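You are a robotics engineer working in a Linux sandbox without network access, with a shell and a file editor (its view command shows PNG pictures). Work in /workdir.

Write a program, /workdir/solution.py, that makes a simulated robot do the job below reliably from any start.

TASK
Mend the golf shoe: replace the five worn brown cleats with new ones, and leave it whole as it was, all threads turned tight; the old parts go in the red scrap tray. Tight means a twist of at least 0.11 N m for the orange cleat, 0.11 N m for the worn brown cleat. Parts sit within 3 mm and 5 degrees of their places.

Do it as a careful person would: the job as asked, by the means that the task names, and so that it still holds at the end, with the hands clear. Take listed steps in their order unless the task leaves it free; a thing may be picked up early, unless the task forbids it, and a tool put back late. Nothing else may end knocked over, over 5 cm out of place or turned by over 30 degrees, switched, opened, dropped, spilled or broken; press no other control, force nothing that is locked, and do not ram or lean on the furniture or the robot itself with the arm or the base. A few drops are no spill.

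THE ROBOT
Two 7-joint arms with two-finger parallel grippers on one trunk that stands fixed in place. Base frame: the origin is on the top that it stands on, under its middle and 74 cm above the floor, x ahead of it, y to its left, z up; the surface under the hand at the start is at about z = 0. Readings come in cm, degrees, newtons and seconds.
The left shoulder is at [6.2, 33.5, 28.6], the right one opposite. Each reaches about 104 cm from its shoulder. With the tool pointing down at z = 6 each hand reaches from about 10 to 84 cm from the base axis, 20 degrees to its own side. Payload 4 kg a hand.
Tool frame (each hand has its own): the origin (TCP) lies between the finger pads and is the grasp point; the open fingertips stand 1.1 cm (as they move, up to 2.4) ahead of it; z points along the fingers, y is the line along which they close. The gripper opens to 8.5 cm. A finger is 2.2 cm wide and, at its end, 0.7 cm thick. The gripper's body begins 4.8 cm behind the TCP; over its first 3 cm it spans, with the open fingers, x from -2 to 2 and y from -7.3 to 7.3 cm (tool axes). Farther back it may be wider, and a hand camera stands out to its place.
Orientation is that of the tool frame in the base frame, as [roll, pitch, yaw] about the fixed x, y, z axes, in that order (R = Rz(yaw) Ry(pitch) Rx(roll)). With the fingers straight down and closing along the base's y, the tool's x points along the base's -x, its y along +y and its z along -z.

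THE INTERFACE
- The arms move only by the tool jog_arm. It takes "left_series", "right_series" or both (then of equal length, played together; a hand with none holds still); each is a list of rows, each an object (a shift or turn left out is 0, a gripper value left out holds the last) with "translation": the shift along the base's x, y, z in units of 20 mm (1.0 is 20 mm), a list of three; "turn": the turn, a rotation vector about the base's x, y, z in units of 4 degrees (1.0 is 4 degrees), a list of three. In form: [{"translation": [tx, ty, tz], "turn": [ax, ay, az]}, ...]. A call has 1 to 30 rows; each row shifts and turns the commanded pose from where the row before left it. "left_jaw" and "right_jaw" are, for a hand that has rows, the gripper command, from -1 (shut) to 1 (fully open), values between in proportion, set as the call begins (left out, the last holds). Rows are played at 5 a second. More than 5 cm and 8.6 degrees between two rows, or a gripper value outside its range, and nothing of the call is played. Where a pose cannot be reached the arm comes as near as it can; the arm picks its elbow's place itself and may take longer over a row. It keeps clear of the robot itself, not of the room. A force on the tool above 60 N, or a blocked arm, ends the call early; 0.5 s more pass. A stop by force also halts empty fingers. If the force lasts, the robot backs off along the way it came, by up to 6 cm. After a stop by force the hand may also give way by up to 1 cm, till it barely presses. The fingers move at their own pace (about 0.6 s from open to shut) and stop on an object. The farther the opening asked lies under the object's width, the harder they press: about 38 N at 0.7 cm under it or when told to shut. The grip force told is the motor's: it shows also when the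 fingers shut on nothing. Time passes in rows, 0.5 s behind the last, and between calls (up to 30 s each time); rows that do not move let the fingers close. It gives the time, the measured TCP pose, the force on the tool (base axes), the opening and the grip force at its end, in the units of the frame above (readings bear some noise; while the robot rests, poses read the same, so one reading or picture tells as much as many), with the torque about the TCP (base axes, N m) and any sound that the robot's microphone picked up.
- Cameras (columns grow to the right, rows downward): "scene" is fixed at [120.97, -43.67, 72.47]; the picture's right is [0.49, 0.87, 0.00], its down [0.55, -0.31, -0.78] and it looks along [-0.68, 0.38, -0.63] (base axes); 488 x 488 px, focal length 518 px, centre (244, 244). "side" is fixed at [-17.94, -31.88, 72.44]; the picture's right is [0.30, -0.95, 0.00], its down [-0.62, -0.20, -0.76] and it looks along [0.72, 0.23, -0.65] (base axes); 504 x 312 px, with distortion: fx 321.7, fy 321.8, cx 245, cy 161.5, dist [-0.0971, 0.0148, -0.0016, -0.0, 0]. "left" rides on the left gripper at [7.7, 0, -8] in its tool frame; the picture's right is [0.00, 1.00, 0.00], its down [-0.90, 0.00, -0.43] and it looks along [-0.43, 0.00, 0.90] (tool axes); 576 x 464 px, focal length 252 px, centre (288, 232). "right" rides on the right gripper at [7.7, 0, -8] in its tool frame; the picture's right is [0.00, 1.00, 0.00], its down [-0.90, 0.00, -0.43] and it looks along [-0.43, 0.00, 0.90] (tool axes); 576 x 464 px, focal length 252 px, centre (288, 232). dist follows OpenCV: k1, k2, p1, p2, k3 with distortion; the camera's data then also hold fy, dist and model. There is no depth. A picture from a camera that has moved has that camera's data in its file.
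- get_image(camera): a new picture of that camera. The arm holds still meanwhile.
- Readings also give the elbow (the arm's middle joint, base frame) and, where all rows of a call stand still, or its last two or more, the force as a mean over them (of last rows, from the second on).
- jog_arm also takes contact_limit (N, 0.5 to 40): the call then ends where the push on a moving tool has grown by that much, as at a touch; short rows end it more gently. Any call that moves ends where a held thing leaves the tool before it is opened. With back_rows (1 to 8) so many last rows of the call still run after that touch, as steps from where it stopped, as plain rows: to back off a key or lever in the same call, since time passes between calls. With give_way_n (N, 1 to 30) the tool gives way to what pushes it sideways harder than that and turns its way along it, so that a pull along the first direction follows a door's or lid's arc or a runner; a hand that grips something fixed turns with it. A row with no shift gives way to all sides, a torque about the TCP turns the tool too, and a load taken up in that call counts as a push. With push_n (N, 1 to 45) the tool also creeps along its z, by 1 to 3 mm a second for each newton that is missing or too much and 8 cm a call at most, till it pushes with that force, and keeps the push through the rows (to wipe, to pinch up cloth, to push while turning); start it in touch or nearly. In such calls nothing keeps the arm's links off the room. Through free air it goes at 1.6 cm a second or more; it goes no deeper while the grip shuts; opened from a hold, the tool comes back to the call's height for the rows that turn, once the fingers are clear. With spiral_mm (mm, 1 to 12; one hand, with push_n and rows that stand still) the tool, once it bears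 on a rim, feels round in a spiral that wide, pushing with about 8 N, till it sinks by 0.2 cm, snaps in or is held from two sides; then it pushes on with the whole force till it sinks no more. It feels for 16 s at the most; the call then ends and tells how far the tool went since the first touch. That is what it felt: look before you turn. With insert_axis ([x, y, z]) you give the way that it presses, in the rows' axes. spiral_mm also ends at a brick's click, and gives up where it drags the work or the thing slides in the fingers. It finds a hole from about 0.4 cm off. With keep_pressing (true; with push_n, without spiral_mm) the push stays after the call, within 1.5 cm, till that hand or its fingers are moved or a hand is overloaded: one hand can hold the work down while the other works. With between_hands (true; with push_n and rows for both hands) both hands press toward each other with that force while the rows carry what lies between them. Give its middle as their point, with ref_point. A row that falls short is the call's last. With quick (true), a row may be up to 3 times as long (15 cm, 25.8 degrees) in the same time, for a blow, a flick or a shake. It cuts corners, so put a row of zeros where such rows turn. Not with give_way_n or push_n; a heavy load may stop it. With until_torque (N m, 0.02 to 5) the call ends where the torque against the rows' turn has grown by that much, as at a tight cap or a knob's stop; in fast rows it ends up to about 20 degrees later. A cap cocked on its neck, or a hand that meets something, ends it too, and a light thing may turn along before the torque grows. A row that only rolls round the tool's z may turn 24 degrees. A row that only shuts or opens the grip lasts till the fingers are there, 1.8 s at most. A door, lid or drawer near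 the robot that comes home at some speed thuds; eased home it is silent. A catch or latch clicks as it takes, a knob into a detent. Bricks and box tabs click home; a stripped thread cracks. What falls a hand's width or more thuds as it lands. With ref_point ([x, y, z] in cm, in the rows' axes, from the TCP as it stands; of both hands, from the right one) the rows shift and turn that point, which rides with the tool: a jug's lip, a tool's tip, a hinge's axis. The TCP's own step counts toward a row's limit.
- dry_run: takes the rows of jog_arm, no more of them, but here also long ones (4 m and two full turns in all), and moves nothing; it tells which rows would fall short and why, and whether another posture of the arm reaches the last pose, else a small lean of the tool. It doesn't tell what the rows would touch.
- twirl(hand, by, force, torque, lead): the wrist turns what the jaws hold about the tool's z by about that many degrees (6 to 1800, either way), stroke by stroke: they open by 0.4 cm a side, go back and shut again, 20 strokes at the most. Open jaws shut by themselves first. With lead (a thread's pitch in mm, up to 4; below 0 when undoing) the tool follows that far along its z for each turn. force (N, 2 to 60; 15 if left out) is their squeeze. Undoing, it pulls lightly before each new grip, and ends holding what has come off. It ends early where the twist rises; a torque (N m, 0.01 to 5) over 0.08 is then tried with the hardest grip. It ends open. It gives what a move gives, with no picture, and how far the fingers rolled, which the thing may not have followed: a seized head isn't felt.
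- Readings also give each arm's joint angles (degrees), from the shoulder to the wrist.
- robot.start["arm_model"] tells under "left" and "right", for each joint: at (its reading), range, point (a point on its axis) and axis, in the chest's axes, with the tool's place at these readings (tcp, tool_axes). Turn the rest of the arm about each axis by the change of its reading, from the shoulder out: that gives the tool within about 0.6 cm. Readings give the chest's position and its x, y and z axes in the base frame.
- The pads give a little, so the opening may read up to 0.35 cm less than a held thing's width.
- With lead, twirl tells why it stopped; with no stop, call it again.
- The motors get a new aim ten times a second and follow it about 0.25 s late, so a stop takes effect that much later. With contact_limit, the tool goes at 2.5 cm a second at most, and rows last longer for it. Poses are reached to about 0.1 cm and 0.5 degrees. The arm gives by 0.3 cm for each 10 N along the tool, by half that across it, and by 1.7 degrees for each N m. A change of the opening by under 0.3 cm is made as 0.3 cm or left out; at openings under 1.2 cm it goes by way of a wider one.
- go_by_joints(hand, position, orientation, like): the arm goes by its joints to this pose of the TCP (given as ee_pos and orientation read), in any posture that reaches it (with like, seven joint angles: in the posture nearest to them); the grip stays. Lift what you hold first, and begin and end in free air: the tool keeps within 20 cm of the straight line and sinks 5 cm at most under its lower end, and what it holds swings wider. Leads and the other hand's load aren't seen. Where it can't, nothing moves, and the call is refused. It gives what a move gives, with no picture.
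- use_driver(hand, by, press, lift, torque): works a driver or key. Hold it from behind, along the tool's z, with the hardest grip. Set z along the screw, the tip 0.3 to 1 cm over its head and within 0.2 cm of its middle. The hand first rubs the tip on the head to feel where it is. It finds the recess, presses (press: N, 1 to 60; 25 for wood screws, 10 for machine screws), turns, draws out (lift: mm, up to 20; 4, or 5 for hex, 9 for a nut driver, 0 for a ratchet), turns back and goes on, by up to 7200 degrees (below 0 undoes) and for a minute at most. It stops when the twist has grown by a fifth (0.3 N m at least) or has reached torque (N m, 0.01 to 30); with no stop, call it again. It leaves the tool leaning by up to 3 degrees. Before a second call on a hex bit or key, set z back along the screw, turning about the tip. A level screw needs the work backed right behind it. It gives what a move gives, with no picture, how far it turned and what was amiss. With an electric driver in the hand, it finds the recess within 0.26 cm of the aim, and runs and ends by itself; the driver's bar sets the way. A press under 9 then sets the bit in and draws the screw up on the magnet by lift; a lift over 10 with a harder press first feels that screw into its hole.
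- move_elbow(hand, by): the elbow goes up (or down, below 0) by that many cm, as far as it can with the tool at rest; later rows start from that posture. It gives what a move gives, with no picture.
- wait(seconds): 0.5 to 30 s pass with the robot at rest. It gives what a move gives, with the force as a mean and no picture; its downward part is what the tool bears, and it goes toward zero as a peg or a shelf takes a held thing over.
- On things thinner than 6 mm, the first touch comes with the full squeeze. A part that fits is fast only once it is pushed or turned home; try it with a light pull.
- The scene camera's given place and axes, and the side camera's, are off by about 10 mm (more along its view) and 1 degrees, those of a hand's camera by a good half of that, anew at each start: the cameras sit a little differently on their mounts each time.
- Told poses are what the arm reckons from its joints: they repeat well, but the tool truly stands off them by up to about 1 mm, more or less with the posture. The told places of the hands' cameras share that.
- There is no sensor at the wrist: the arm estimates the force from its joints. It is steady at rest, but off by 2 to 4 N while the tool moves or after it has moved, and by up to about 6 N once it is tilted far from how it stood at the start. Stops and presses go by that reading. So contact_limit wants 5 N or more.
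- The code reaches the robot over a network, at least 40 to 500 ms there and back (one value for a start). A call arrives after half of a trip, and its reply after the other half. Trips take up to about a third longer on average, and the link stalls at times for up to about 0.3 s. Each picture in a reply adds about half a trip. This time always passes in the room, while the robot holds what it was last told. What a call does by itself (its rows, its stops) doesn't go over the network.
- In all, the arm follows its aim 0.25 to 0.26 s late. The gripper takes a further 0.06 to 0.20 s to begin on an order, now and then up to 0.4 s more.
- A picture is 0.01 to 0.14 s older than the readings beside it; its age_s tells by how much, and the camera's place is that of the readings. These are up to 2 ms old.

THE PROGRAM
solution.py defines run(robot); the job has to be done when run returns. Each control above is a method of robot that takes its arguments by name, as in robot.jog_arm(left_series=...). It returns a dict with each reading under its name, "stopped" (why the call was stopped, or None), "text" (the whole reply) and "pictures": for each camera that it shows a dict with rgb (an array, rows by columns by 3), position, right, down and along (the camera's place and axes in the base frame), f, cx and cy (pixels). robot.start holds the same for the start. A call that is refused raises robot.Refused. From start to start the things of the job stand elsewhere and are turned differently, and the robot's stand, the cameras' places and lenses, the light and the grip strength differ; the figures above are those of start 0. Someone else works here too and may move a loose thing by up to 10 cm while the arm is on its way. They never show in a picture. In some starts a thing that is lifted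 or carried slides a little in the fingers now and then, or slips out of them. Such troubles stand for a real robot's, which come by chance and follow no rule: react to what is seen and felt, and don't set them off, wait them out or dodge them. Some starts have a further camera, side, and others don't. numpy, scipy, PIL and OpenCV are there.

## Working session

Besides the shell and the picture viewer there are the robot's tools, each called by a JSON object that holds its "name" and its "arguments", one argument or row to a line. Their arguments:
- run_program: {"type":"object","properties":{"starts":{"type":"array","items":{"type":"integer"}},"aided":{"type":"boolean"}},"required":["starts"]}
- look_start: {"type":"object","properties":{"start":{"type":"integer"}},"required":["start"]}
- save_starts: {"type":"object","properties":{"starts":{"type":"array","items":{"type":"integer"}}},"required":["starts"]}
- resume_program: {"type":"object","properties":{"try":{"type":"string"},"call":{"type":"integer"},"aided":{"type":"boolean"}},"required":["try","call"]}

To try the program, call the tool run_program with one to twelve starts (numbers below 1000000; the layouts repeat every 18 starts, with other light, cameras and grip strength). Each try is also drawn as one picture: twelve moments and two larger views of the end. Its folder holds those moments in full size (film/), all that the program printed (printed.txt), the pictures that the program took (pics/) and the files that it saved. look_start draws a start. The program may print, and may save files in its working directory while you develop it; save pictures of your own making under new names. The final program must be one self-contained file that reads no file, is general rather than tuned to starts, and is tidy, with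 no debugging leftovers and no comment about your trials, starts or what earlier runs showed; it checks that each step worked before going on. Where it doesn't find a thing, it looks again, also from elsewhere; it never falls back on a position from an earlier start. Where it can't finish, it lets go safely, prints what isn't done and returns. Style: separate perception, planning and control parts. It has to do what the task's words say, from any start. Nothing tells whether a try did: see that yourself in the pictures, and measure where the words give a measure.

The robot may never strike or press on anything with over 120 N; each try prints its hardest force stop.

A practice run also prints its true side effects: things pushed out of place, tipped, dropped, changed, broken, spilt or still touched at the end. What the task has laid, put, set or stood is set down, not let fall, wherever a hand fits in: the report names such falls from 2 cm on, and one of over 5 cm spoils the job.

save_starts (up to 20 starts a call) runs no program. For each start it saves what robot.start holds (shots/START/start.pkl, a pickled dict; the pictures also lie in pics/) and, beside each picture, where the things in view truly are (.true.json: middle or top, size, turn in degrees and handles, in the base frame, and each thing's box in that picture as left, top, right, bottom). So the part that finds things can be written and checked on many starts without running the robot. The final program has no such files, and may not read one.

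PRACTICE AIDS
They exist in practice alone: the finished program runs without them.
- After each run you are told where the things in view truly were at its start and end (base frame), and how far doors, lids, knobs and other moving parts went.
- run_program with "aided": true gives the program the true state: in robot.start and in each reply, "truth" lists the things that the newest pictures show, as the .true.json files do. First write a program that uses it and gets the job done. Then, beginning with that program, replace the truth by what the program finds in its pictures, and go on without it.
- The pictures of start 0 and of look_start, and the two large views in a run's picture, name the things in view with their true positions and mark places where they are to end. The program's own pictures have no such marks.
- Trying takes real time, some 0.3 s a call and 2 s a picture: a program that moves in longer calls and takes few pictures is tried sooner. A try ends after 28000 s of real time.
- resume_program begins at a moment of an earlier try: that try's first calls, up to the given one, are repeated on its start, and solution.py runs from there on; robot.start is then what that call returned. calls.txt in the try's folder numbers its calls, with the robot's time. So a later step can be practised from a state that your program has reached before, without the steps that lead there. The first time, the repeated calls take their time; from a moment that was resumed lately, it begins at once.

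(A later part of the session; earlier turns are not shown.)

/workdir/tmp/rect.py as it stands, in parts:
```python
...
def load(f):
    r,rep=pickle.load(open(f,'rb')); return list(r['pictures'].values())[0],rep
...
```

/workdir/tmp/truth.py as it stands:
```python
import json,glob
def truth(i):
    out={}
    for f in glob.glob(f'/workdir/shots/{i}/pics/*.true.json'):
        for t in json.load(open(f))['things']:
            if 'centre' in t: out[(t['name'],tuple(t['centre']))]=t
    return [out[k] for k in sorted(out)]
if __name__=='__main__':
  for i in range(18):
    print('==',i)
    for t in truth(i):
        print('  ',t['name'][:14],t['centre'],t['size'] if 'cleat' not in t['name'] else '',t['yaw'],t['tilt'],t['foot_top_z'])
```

```bash
cd /workdir; grep -h -o '"name": "white cleat holder", "centre[^}]*}' shots/*/pics/*.true.json | head -2
cat > dev/p1_common.py <<'E'
"""Mend a golf shoe: swap its worn brown cleats for new orange ones.

Lengths are in cm, angles in degrees, and places in the robot's base frame.
The file has four parts: the things' shapes, perception, planning and control.
"""
import itertools
from dataclasses import dataclass

import cv2
import numpy as np
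from scipy.optimize import least_squares, minimize
from scipy.spatial import ConvexHull
from scipy.spatial.transform import Rotation

# ======================================================================================
# Shapes of the things and of the hand
# ======================================================================================

UP = np.array([0.0, 0.0, 1.0])

# A cleat's origin is the middle of its head; its z points from the stem to the legs.
CLEAT_RADIUS = 1.25
HEAD_HALF = 0.45
STEM_RADIUS, STEM_LENGTH = 0.28, 0.45
THREAD_TURN, THREAD_LEAD = 270.0, 0.4

# The shoe's origin is on the table under the middle of its sole; its x points to the toe.
SOLE_HEIGHT = 12.5
SOCKETS = np.array([(-11.2, -2.2), (-11.2, 2.2), (2.0, -3.1), (2.0, 3.1),
                    (7.5, -3.2), (7.5, 3.2), (12.4, 0.0)])
SOLE_HALF_WIDTHS = [(-14.5, 0.9), (-13.6, 2.9), (-11.6, 4.1), (-1.5, 4.5), (3.0, 5.3),
                    (8.0, 5.5), (12.2, 4.1), (14.4, 2.3), (15.1, 0.7)]

TRAY_SIZE, TRAY_WALL, TRAY_FLOOR = (15.0, 12.0, 3.0), 0.5, 0.4
HOLDER_SIZE = (15.0, 10.0, 1.8)
# The leaflet's origin is the middle of its lower edge; its face leans back along y.
LEAFLET_WIDTH, LEAFLET_HEIGHT, LEAFLET_LEAN, LEAFLET_FOOT = 42.0, 26.5, 13.4, 19.3

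# The hand, in its tool frame.
FINGER_TIP, FINGER_HALF_WIDTH = 2.35, 1.1
FULL_GAP, WORK_GAP = 8.5, 3.6
CAMERA_PLACE = np.array([7.7, 0.0, -8.0])
WRIST_BACK, UPPER_ARM, FOREARM = 30.95, 42.08, 31.43


def unit(v):
    return np.asarray(v, float) / np.linalg.norm(v)


def wrap(angle, period=360.0):
    return (angle + period / 2) % period - period / 2


def turn_about(rotvec):
    return Rotation.from_rotvec(rotvec, degrees=True).as_matrix()


def rotation_vector(matrix):
    return Rotation.from_matrix(matrix).as_rotvec(degrees=True)


def turn_z(angle):
    c, s = np.cos(np.radians(angle)), np.sin(np.radians(angle))
    return np.array([[c, -s, 0.0], [s, c, 0.0], [0.0, 0.0, 1.0]])


def azimuth(v):
    return float(np.degrees(np.arctan2(v[1], v[0])))


def angle_between(a, b):
    return float(np.degrees(np.arccos(np.clip(unit(a) @ unit(b), -1, 1))))


def corners(xs, ys, zs):
    return np.array(list(itertools.product(xs, ys, zs)), float)


def ring(radius, z, count=12):
    a = np.linspace(0, 2 * np.pi, count, endpoint=False)
    return np.c_[radius * np.cos(a), radius * np.sin(a), np.full(count, z)]


@dataclass
class Pose:
    """A place and axes; it maps points of its own frame into the base frame."""
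    p: np.ndarray
    R: np.ndarray

    @staticmethod
    def flat(x, y, yaw, z=0.0):
        return Pose(np.array([x, y, z], float), turn_z(yaw))

    def __call__(self, points):
        return np.asarray(points, float) @ self.R.T + self.p

    def __matmul__(self, other):
        return Pose(self(other.p), self.R @ other.R)

    def local(self, points):
        return (np.asarray(points, float) - self.p) @ self.R

    def inverse(self):
        return Pose(-self.p @ self.R, self.R.T)

    def shifted(self, by):
        return Pose(self.p + by, self.R)

    @property
    def axis(self):
        return self.R[:, 2]

    @property
    def yaw(self):
        return azimuth(self.R[:, 0])


class Trouble(Exception):
    """A step did not work."""

E
cat > dev/p2_views.py <<'E'

# ======================================================================================
# Perception
# ======================================================================================

TABLE_COLOUR = np.array([96.0, 120.0, 148.0], np.float32)


def ramp(x, low, high):
    return np.clip((x - low) / (high - low), 0, 1)


def balance(rgb):
    """Takes out a camera's colour cast and exposure by the blue of the table."""
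    image = rgb.astype(np.float32)
    sample = image[::3, ::3].reshape(-1, 3) + 1
    sample = sample[(sample[:, 1] > 45) & (sample[:, 2] > sample[:, 1])]
    if len(sample) < 400:
        return image
    blueness = np.log(sample[:, 2] / sample[:, 0])
    table = sample[blueness > max(0.17, 0.65 * np.percentile(blueness, 90))]
    return image * (TABLE_COLOUR / np.median(table, axis=0)) if len(table) > 400 else image


def colour_map(image, name):
    """How much each pixel has of a named colour, from 0 to 1."""
    r, g, b = cv2.split(image)
    warmth = (r - b) / (r + b + 20)
    yellowness = (g - b) / (r + 10)
    if name == "white":
        return ramp(np.minimum(r, g), 125, 165) * ramp(abs(warmth), 0.2, 0.12)
    if name == "red":
        return ramp((r - g) / (r + g + 20), 0.2, 0.35) * ramp(yellowness, 0.13, 0.08)
    if name == "orange":
        return ramp(warmth, 0.15, 0.45) * ramp((r - g) / (r + g + 20), 0.1, 0.2)
    raise ValueError(name)


def hand_parts(gap):
    """The hand as convex parts, each a set of points in the tool frame."""
    inner, tip = gap / 2, FINGER_TIP - 1.25 * ramp(gap, 3.0, FULL_GAP) ** 2
    width = (-FINGER_HALF_WIDTH, FINGER_HALF_WIDTH)
    parts = []
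    for side in (-1, 1):
        mirror = np.array([1, side, 1])
        parts.append(corners(width, (inner, inner + 0.75), (tip - 3.8, tip)) * mirror)
        parts.append(corners(width, (inner + 0.7, inner + 1.4), (tip - 3.8, tip - 0.7)) * mirror)
        parts.append(np.r_[corners((-1.9, 1.9), (inner, inner + 2.4), [tip - 3.9]),
                           corners((-1.9, 1.9), (0.6, max(6.6, inner + 3.1)), (-7.5, -9.3))] * mirror)
    parts.append(corners((-2, 2), (-3.8, 3.8), (-10, -4.8)))
    parts.append(np.r_[ring(3.9, -10), ring(3.9, -26)])
    parts.append(corners((-5.7, -3), (-1.6, 1.6), (-12.5, -8.7)))
    parts.append(np.r_[corners((6.3, 9.8), (-1.4, 1.4), (-12, -8.3)), corners([3.5], (-1, 1), [-13.2])])
    parts.append(corners((3.5, 8.0), (-4.7, 4.7), (-17.8, -14)))
    return parts


class Mount:
    """How a camera truly sits against its told place: a shift and a turn in its own axes."""

    def __init__(self):
        self.error = np.zeros(6)
        self.known = False

    def correction(self):
        return Pose(self.error[:3], turn_about(self.error[3:]))


class View:
    """A picture with its camera. Those of a hand's camera also know the tool and the fingers."""

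    def __init__(self, picture, mount=None, tool=None, gap=None):
        self.image = balance(picture["rgb"])
        self.height, self.width = self.image.shape[:2]
        axes = np.column_stack([picture[k] for k in ("right", "down", "along")])
        self.told = Pose(np.array(picture["position"], float), Rotation.from_matrix(axes).as_matrix())
        self.focal = np.array([picture["f"], picture.get("fy", picture["f"])], float)
        self.centre = np.array([picture["cx"], picture["cy"]], float) - 0.5
        self.distortion = np.array(picture.get("dist", np.zeros(5)), float)
        self.mount, self.tool, self.gap = mount or Mount(), tool, gap
        self.maps = {}
        self.update()

    def update(self):
        """Follows a new estimate of the mount."""
        self.camera = self.told @ self.mount.correction()
        hidden = np.zeros((self.height, self.width), np.uint8)
        if self.tool is not None:
            for part in hand_parts(self.gap)[:7]:
                outline = cv2.convexHull(np.int32(self.project(self.tool(part))))
                cv2.fillConvexPoly(hidden, outline, 1)
            hidden = cv2.dilate(hidden, np.ones((5, 5) if self.mount.known else (31, 31)))
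        self.free = 1 - hidden.astype(np.float32)

    def colour(self, name):
        if name not in self.maps:
            self.maps[name] = colour_map(self.image, name)
        return self.maps[name]

    def project(self, points, camera=None):
        q = (camera or self.camera).local(points)
        xy = np.clip(q[..., :2] / np.maximum(q[..., 2:], 1e-3), -20, 20)
        if self.distortion.any():
            k1, k2, p1, p2, k3 = self.distortion
            x, y = xy[..., 0], xy[..., 1]
            r2 = np.minimum(x * x + y * y, 2.0)
            gain = 1 + r2 * (k1 + r2 * (k2 + r2 * k3))
            xy = np.stack([x * gain + 2 * p1 * x * y + p2 * (r2 + 2 * x * x),
                           y * gain + 2 * p2 * x * y + p1 * (r2 + 2 * y * y)], -1)
        return xy * self.focal + self.centre

    def ray(self, pixel):
        matrix = np.array([[self.focal[0], 0, self.centre[0]], [0, self.focal[1], self.centre[1]], [0, 0, 1]])
        x, y = cv2.undistortPoints(np.array([[pixel]], float), matrix, self.distortion)[0, 0]
        return self.camera.R @ unit([x, y, 1])

    def on_level(self, pixel, z):
        ray = self.ray(pixel)
        return self.camera.p + ray * (z - self.camera.p[2]) / min(ray[2], -1e-3)

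    def scale(self, point):
        """Pixels to the cm at a point."""
        return self.focal[0] / max(self.camera.local(point)[2], 1e-3)

    def sample(self, image, points):
        uv = self.project(points).astype(np.float32)
        rows = uv.reshape(-1, uv.shape[-2] if uv.ndim > 1 else 1, 2)
        return cv2.remap(image, rows, None, cv2.INTER_LINEAR).reshape(uv.shape[:-1])


# ---- Large things: found by templates of where their colour is and is not -------------

@dataclass
class Template:
    colour: str
    points: np.ndarray
    weights: np.ndarray
    period: float


def flat_template(colour, outline, z, period, spots=()):
    """A flat top: its colour within the outline, but not just outside it or at the spots."""
    grid = corners(np.arange(-18, 18.1, 0.5), np.arange(-9, 9.1, 0.5), [z])
    depth = np.array([cv2.pointPolygonTest(np.float32(outline), (x, y), True) for x, y, _ in grid])
    to_spot = np.array([min((np.hypot(*(q[:2] - s)) for s in spots), default=9) for q in grid])
    groups = [((depth > 0.1) & (to_spot > 1.6), 1.0), ((depth < -0.1) & (depth > -1.7), -0.5 if len(spots) else -1.0),
              (to_spot < 1.0, -0.5)]
    weights = sum(weight * inside / max(inside.sum(), 1) for inside, weight in groups)
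    return Template(colour, grid[weights != 0], weights[weights != 0], period)


def rectangle(size):
    return np.array([(-1, -1), (1, -1), (1, 1), (-1, 1)]) * size[:2] / 2


def leaflet_template():
    """The white face, and what is not white: beside it, in front of it and over it."""
    half = LEAFLET_WIDTH / 2

    def on_face(xs, zs):
        points = corners(xs, [0], zs)
        points[:, 1] = points[:, 2] * LEAFLET_LEAN / LEAFLET_HEIGHT
        return points

    across, levels = np.arange(1 - half, half, 1.0), [0.7, 3, 9, 16, 23, 25.7]
    groups = [(on_face(across, levels[:2]), 0.5), (on_face(across, levels[2:]), 0.5),
              (on_face([-half - 2.5, -half - 1, half + 1, half + 2.5], levels[:4]), -0.35),
              (corners(across, [-2.0, -0.8], [0]), -0.45), (on_face(across, [28.0]), -0.2)]
    return Template("white", np.vstack([g for g, _ in groups]),
                    np.concatenate([np.full(len(g), w / len(g)) for g, w in groups]), 360)


SOLE_OUTLINE = SOLE_HALF_WIDTHS + [(x, -y) for x, y in SOLE_HALF_WIDTHS[::-1]]
SHOE = flat_template("white", SOLE_OUTLINE, SOLE_HEIGHT + 0.2, 360, SOCKETS)
TRAY = flat_template("red", rectangle(TRAY_SIZE), TRAY_SIZE[2] - 0.5, 180)
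HOLDER = flat_template("white", rectangle(HOLDER_SIZE), HOLDER_SIZE[2], 180)
LEAFLET = leaflet_template()


def evidence(views, colour, points):
    """From -0.5 where the views lack the colour to 0.5 where they all have it; 0 if unseen."""
    total, count = 0.0, 0.0
    for view in views:
        seen = view.sample(view.free, points)
        total = total + seen * (view.sample(view.colour(colour), points) - 0.5)
        count = count + seen
    return total / np.maximum(count, 1)


def locate(views, template, around, within, step=0.75):
    """Where the template fits the views best, and how well (1 is perfect)."""
    margin = np.linalg.norm(template.points[:, :2], axis=1).max()
    pad, reach = int(margin / step) + 2, int(within / step)
    line = np.arange(-reach - pad, reach + pad + 1) * step
    x, y = np.meshgrid(around[0] + line, around[1] + line)
    levels = {z: np.float32(evidence(views, template.colour, np.dstack([x, y, np.full_like(x, z)])))
              for z in np.unique(template.points[:, 2])}
    best = (-1.0, None)
    for yaw in np.arange(0, template.period, 6.0):
        cells = np.int32(np.round((template.points @ turn_z(yaw).T)[:, :2] / step)) + pad
        score = 0
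        for z, level in levels.items():
            here = template.points[:, 2] == z
            kernel = np.zeros((2 * pad + 1, 2 * pad + 1), np.float32)
            np.add.at(kernel, (cells[here, 1], cells[here, 0]), template.weights[here])
            score = score + cv2.matchTemplate(level, kernel, cv2.TM_CCORR)
        _, top, _, (i, j) = cv2.minMaxLoc(score)
        if top > best[0]:
            best = (top, np.array([x[0, i + pad], y[j + pad, 0], yaw]))

    def misfit(guess):
        return -float(evidence(views, template.colour, Pose.flat(*guess)(template.points)) @ template.weights)

    simplex = best[1] + np.r_[np.zeros((1, 3)), np.diag([0.6, 0.6, 3.0])]
    fit = minimize(misfit, best[1], method="Nelder-Mead",
                   options={"initial_simplex": simplex, "xatol": 0.03, "fatol": 1e-4})
    return Pose.flat(*fit.x), -fit.fun

E
cat > tmp/common.py <<'E'
import sys,glob,pickle,json,time,os
sys.path.insert(0,'/workdir/tmp')
from truth import truth
src=''.join(open(f).read() for f in sorted(glob.glob('/workdir/dev/p[0-9]_*.py')))
exec(compile(src,'solution','exec'),globals())
np.set_printoptions(precision=2,suppress=True,linewidth=200)
def true_shoe(i):
    T=truth(i%18); yaw=[t['yaw'] for t in T if 'worn' in t['name']][0]
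    P=np.array([t['centre'] for t in T if t['centre'][2]>12 and 'cleat' in t['name']])
    c=P.mean(0)-turn_z(yaw)@np.r_[SOCKETS.mean(0),0]
    return Pose.flat(c[0],c[1],yaw)
def true_thing(i,name):
    for k in (i%18,i%18+18):
        for t in truth(k):
            if name in t['name']:
                P=Pose.flat(*t['centre'][:2],t['yaw'])
                return P@Pose.flat(0,-9.65,0) if name=='leaflet' else P
def start_views(i):
    s=pickle.load(open(f'/workdir/shots/{i}/start.pkl','rb')); out={}
    for k,p in s['pictures'].items():
        if k in('left','right'):
            out[k]=View(p,None,Pose(np.array(s[k+'_ee_pos']),Rotation.from_euler('xyz',s[k+'_orientation'],degrees=True).as_matrix()),s[k+'_finger_gap'])
        else: out[k]=View(p)
    return out
E
cd tmp; cat > t1.py <<'E'
from common import *
for i in range(0,36):
    V=start_views(i); S=true_shoe(i); t=time.time(); o=''
    for k,v in V.items():
        P,sc=locate([v],SHOE,(45,0),55)
        o+=' | %s %.2f %4.1f %4.0f'%(k[:2],sc,np.linalg.norm(P.p-S.p),wrap(P.yaw-S.yaw))
    L=true_thing(i,'leaflet'); t1=time.time()
    P,sc=locate(list(V.values()),LEAFLET,S.p,45,step=1.5)
    print(i,o,' leaflet %.2f'%sc,L.local(P.p)[:2],'%.0f'%wrap(P.yaw-L.yaw),'%.1f %.1fs'%(t1-t,time.time()-t1))
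E
python3 t1.py
```

```text
"name": "white cleat holder", "centre": [19.0, 2.1, 0.9], "size": [16.0, 10.4, 1.8], "yaw": 179.0, "tilt": 0, "foot_top_z": [0.0, 1.8], "box": [28, 0, 123, 11]}
"name": "white cleat holder", "centre": [19.0, 2.1, 0.9], "size": [16.0, 10.4, 1.8], "yaw": 179.0, "tilt": 0, "foot_top_z": [0.0, 1.8], "box": [366, 0, 456, 50]}
0  | sc 0.81  1.6    0 | ri 0.59  0.5    0 | le 0.58  1.1    0 | si 0.82  1.3    1  leaflet 0.50 [-3.72 -0.31] -5 0.2 0.1s
1  | sc 0.78  0.8    0 | ri 0.63  1.1   -4 | le 0.61  0.6   -0 | si 0.88  0.5   -0  leaflet 0.59 [-0.47  0.02] -1 0.2 0.1s
2  | sc 0.71  1.2   -0 | ri 0.55  0.9   -0 | le 0.60  0.7   -1 | si 0.90  1.1   -1  leaflet 0.49 [-13.94 -51.88] -175 0.2 0.1s
3  | sc 0.90  2.3    0 | ri 0.65  0.5    1 | le 0.47 10.7  172 | si 0.85  1.9    0  leaflet 0.42 [ 1.48 -0.04] 3 0.2 0.1s
4  | sc 0.84  2.6    0 | ri 0.32 44.4  -87 | le 0.55  0.3   -1 | si 0.86  1.3   -0  leaflet 0.45 [-0.78 -0.95] 1 0.2 0.1s
5  | sc 0.86  2.4    1 | ri 0.64  0.4    1 | le 0.66  0.6   -0 | si 0.80  1.1    1  leaflet 0.48 [-0.39 -1.03] 2 0.2 0.1s
6  | sc 0.64  1.6    1 | ri 0.52  1.4   -0 | le 0.56  0.2   -1 | si 0.80  0.6    1  leaflet 0.48 [0.3  0.38] 1 0.2 0.1s
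7  | sc 0.81  0.4    0 | ri 0.77  1.3    0 | le 0.60  0.7    1 | si 0.86  0.4    0  leaflet 0.51 [ 2.57 -0.43] 2 0.2 0.1s
8  | sc 0.91  0.7   -0 | ri 0.73  1.3    1 | le 0.34  3.9   -3 | si 0.81  1.0    0  leaflet 0.65 [0.28 0.23] 1 0.2 0.1s
9  | sc 0.88  2.9    0 | ri 0.76  0.5   -0 | le 0.55  0.2    0 | si 0.87  0.7    1  leaflet 0.48 [-0.05 -0.06] -0 0.2 0.1s
10  | sc 0.86  3.2    0 | ri 0.66  0.5   -1 | le 0.37 28.3   -8 | si 0.86  1.1    0  leaflet 0.46 [0.86 0.01] 1 0.2 0.1s
11  | sc 0.91  1.7    0 | ri 0.63  0.5    1 | le 0.42 12.5  174 | si 0.80  1.1    0  leaflet 0.39 [-29.73 -56.5 ] 176 0.2 0.1s
12  | sc 0.89  0.4    1 | ri 0.40  0.3    1 | le 0.42 15.7 -179 | si 0.87  0.3    0  leaflet 0.48 [-0.14 -0.24] 0 0.2 0.1s
13  | sc 0.86  0.4    1 | ri 0.52  0.4   -1 | le 0.44  7.4  139 | si 0.81  0.6   -1  leaflet 0.57 [ 52.49 -62.84] -178 0.2 0.1s
14  | sc 0.84  2.6    0 | ri 0.66  0.7    2 | le 0.59  0.3    0 | si 0.86  0.7    0  leaflet 0.49 [-44.67 -58.39] -177 0.2 0.1s
15  | sc 0.78  0.2    0 | ri 0.55  0.6    0 | le 0.43 12.8  174 | si 0.87  1.5    0  leaflet 0.66 [-0.63  0.08] -0 0.2 0.1s
16  | sc 0.85  5.2    0 | ri 0.64  0.4    0 | le 0.77  0.4    0 | si 0.82  2.5    0  leaflet 0.46 [-0.28 -0.53] 0 0.2 0.1s
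17  | sc 0.78  2.5   -1 | ri 0.61  1.2   -0 | le 0.77  0.2    0 | si 0.84  1.2   -0  leaflet 0.56 [-0.06  0.48] 1 0.2 0.1s
18  | sc 0.89  0.9    0 | ri 0.56  1.2    1 | le 0.58  0.9   -0 | si 0.91  1.1   -1  leaflet 0.55 [-0.32 -0.44] 2 0.2 0.1s
19  | sc 0.81  0.4   -0 | ri 0.63  1.1   -2 | le 0.55  1.3   -1 | si 0.92  1.2    0  leaflet 0.57 [-1.43 -0.08] -1 0.2 0.1s
20  | sc 0.83  0.6    0 | ri 0.67  0.2    0 | le 0.57  0.5   -1 | si 0.85  1.4   -0  leaflet 0.48 [-1.03  0.11] -1 0.2 0.1s
21  | sc 0.90  1.1    0 | ri 0.40  0.2    1 | le 0.42 13.6  173 | si 0.88  2.3   -1  leaflet 0.58 [ 0.1  -0.65] 1 0.2 0.1s
22  | sc 0.85  1.3    1 | ri 0.52  1.5    2 | le 0.77  0.4    1 | si 0.80  0.3   -0  leaflet 0.54 [ -7.86 -52.74] 174 0.2 0.1s
23  | sc 0.82  0.6   -0 | ri 0.60  0.7    0 | le 0.60  0.8    1 | si 0.93  0.4   -0  leaflet 0.66 [-0.06  0.71] 0 0.2 0.1s
24  | sc 0.65  1.7   -0 | ri 0.52  1.2    0 | le 0.59  0.4   -0 | si 0.95  1.3   -0  leaflet 0.50 [1.29 0.87] 1 0.2 0.1s
25  | sc 0.75  3.5   -0 | ri 0.47  0.8   -0 | le 0.67  1.0    0 | si 0.90  0.3   -0  leaflet 0.45 [4.63 0.44] 0 0.2 0.1s
26  | sc 0.87  2.3   -0 | ri 0.79  0.5    1 | le 0.56  1.0   -1 | si 0.76  1.4   -0  leaflet 0.55 [ 2.53 -0.41] 0 0.2 0.1s
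27  | sc 0.79  1.3    1 | ri 0.61  0.5   -1 | le 0.60  0.5    0 | si 0.76  2.3   -1  leaflet 0.59 [ 1.34 -0.83] 3 0.2 0.1s
28  | sc 0.77  2.5    0 | ri 0.88  0.9   -0 | le 0.78  0.1   -0 | si 0.91  1.9   -0  leaflet 0.51 [ 36.5  -46.56] -168 0.2 0.1s
29  | sc 0.85  1.8    1 | ri 0.48  0.8    0 | le 0.53  0.8   -0 | si 0.78  2.3   -0  leaflet 0.40 [-1.82  1.33] -2 0.2 0.1s
30  | sc 0.83  2.4   -1 | ri 0.38  4.5   24 | le 0.45 11.2  173 | si 0.86  1.8   -0  leaflet 0.55 [0.69 0.2 ] 0 0.2 0.1s
31  | sc 0.87  1.4    1 | ri 0.60  0.5    0 | le 0.59  0.4   -1 | si 0.83  2.1    0  leaflet 0.49 [-0.56  0.04] 0 0.2 0.1s
32  | sc 0.88  3.1    0 | ri 0.51  1.0    0 | le 0.48  0.8    1 | si 0.92  0.4    0  leaflet 0.55 [0.74 0.36] 1 0.2 0.1s
33  | sc 0.83  1.6    0 | ri 0.41  0.5    1 | le 0.68  0.7    0 | si 0.83  1.8    0  leaflet 0.51 [0.29 0.69] 0 0.2 0.1s
34  | sc 0.93  2.5    1 | ri 0.56  0.5    1 | le 0.45  0.1    1 | si 0.81  1.0   -0  leaflet 0.51 [49.77 12.1 ] -16 0.2 0.1s
35  | sc 0.80  1.4   -1 | ri 0.61  0.9    1 | le 0.68  1.0   -0 | si 0.74  0.8    0  leaflet 0.66 [0.19 0.28] 2 0.2 0.1s
```

```bash
cd /workdir && ls dev tmp runs shots | head -120 && cat dev/p1_common.py
```

```text
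dev:
base.py
e1.py
e2.py
e3.py
e4.py
e5.py
e6.py
e7.py
e8.py
p1_common.py
p2_views.py

runs:
002_start0
003_start0
005_start0
006_start0
007_start0
008_start0
009_start14
010_start0

shots:
0
1
10
11
12
13
14
15
16
17
18
19
2
20
21
22
23
24
25
26
27
28
29
3
30
31
32
33
34
35
4
5
6
7
8
9

tmp:
a.png
b.png
common.py
m_left0.png
m_left1.png
m_left2.png
m_right0.png
m_right1.png
m_right2.png
m_scene0.png
m_scene1.png
m_scene2.png
mont.py
mp.py
rect.py
t1.py
truth.py
"""Mend a golf shoe: swap its worn brown cleats for new orange ones.

Lengths are in cm, angles in degrees, and places in the robot's base frame.
The file has four parts: the things' shapes, perception, planning and control.
"""
import itertools
from dataclasses import dataclass

import cv2
import numpy as np
from scipy.optimize import least_squares, minimize
from scipy.spatial import ConvexHull
from scipy.spatial.transform import Rotation

# ======================================================================================
# Shapes of the things and of the hand
# ======================================================================================

UP = np.array([0.0, 0.0, 1.0])

# A cleat's origin is the middle of its head; its z points from the stem to the legs.
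CLEAT_RADIUS = 1.25
HEAD_HALF = 0.45
STEM_RADIUS, STEM_LENGTH = 0.28, 0.45
THREAD_TURN, THREAD_LEAD = 270.0, 0.4

# The shoe's origin is on the table under the middle of its sole; its x points to the toe.
SOLE_HEIGHT = 12.5
SOCKETS = np.array([(-11.2, -2.2), (-11.2, 2.2), (2.0, -3.1), (2.0, 3.1),
                    (7.5, -3.2), (7.5, 3.2), (12.4, 0.0)])
SOLE_HALF_WIDTHS = [(-14.5, 0.9), (-13.6, 2.9), (-11.6, 4.1), (-1.5, 4.5), (3.0, 5.3),
                    (8.0, 5.5), (12.2, 4.1), (14.4, 2.3), (15.1, 0.7)]

TRAY_SIZE, TRAY_WALL, TRAY_FLOOR = (15.0, 12.0, 3.0), 0.5, 0.4
HOLDER_SIZE = (15.0, 10.0, 1.8)
# The leaflet's origin is the middle of its lower edge; its face leans back along y.
LEAFLET_WIDTH, LEAFLET_HEIGHT, LEAFLET_LEAN, LEAFLET_FOOT = 42.0, 26.5, 13.4, 19.3

# The hand, in its tool frame.
FINGER_TIP, FINGER_HALF_WIDTH = 2.35, 1.1
FULL_GAP, WORK_GAP = 8.5, 3.6
CAMERA_PLACE = np.array([7.7, 0.0, -8.0])
WRIST_BACK, UPPER_ARM, FOREARM = 30.95, 42.08, 31.43


def unit(v):
    return np.asarray(v, float) / np.linalg.norm(v)


def wrap(angle, period=360.0):
    return (angle + period / 2) % period - period / 2


def turn_about(rotvec):
    return Rotation.from_rotvec(rotvec, degrees=True).as_matrix()


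def rotation_vector(matrix):
    return Rotation.from_matrix(matrix).as_rotvec(degrees=True)


def turn_z(angle):
    c, s = np.cos(np.radians(angle)), np.sin(np.radians(angle))
    return np.array([[c, -s, 0.0], [s, c, 0.0], [0.0, 0.0, 1.0]])


def azimuth(v):
    return float(np.degrees(np.arctan2(v[1], v[0])))


def angle_between(a, b):
    return float(np.degrees(np.arccos(np.clip(unit(a) @ unit(b), -1, 1))))


def corners(xs, ys, zs):
    return np.array(list(itertools.product(xs, ys, zs)), float)


def ring(radius, z, count=12):
    a = np.linspace(0, 2 * np.pi, count, endpoint=False)
    return np.c_[radius * np.cos(a), radius * np.sin(a), np.full(count, z)]


@dataclass
class Pose:
    """A place and axes; it maps points of its own frame into the base frame."""
    p: np.ndarray
    R: np.ndarray

    @staticmethod
    def flat(x, y, yaw, z=0.0):
        return Pose(np.array([x, y, z], float), turn_z(yaw))

    def __call__(self, points):
        return np.asarray(points, float) @ self.R.T + self.p

    def __matmul__(self, other):
        return Pose(self(other.p), self.R @ other.R)

    def local(self, points):
        return (np.asarray(points, float) - self.p) @ self.R

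    def inverse(self):
        return Pose(-self.p @ self.R, self.R.T)

    def shifted(self, by):
        return Pose(self.p + by, self.R)

    @property
    def axis(self):
        return self.R[:, 2]

    @property
    def yaw(self):
        return azimuth(self.R[:, 0])


class Trouble(Exception):
    """A step did not work."""
```

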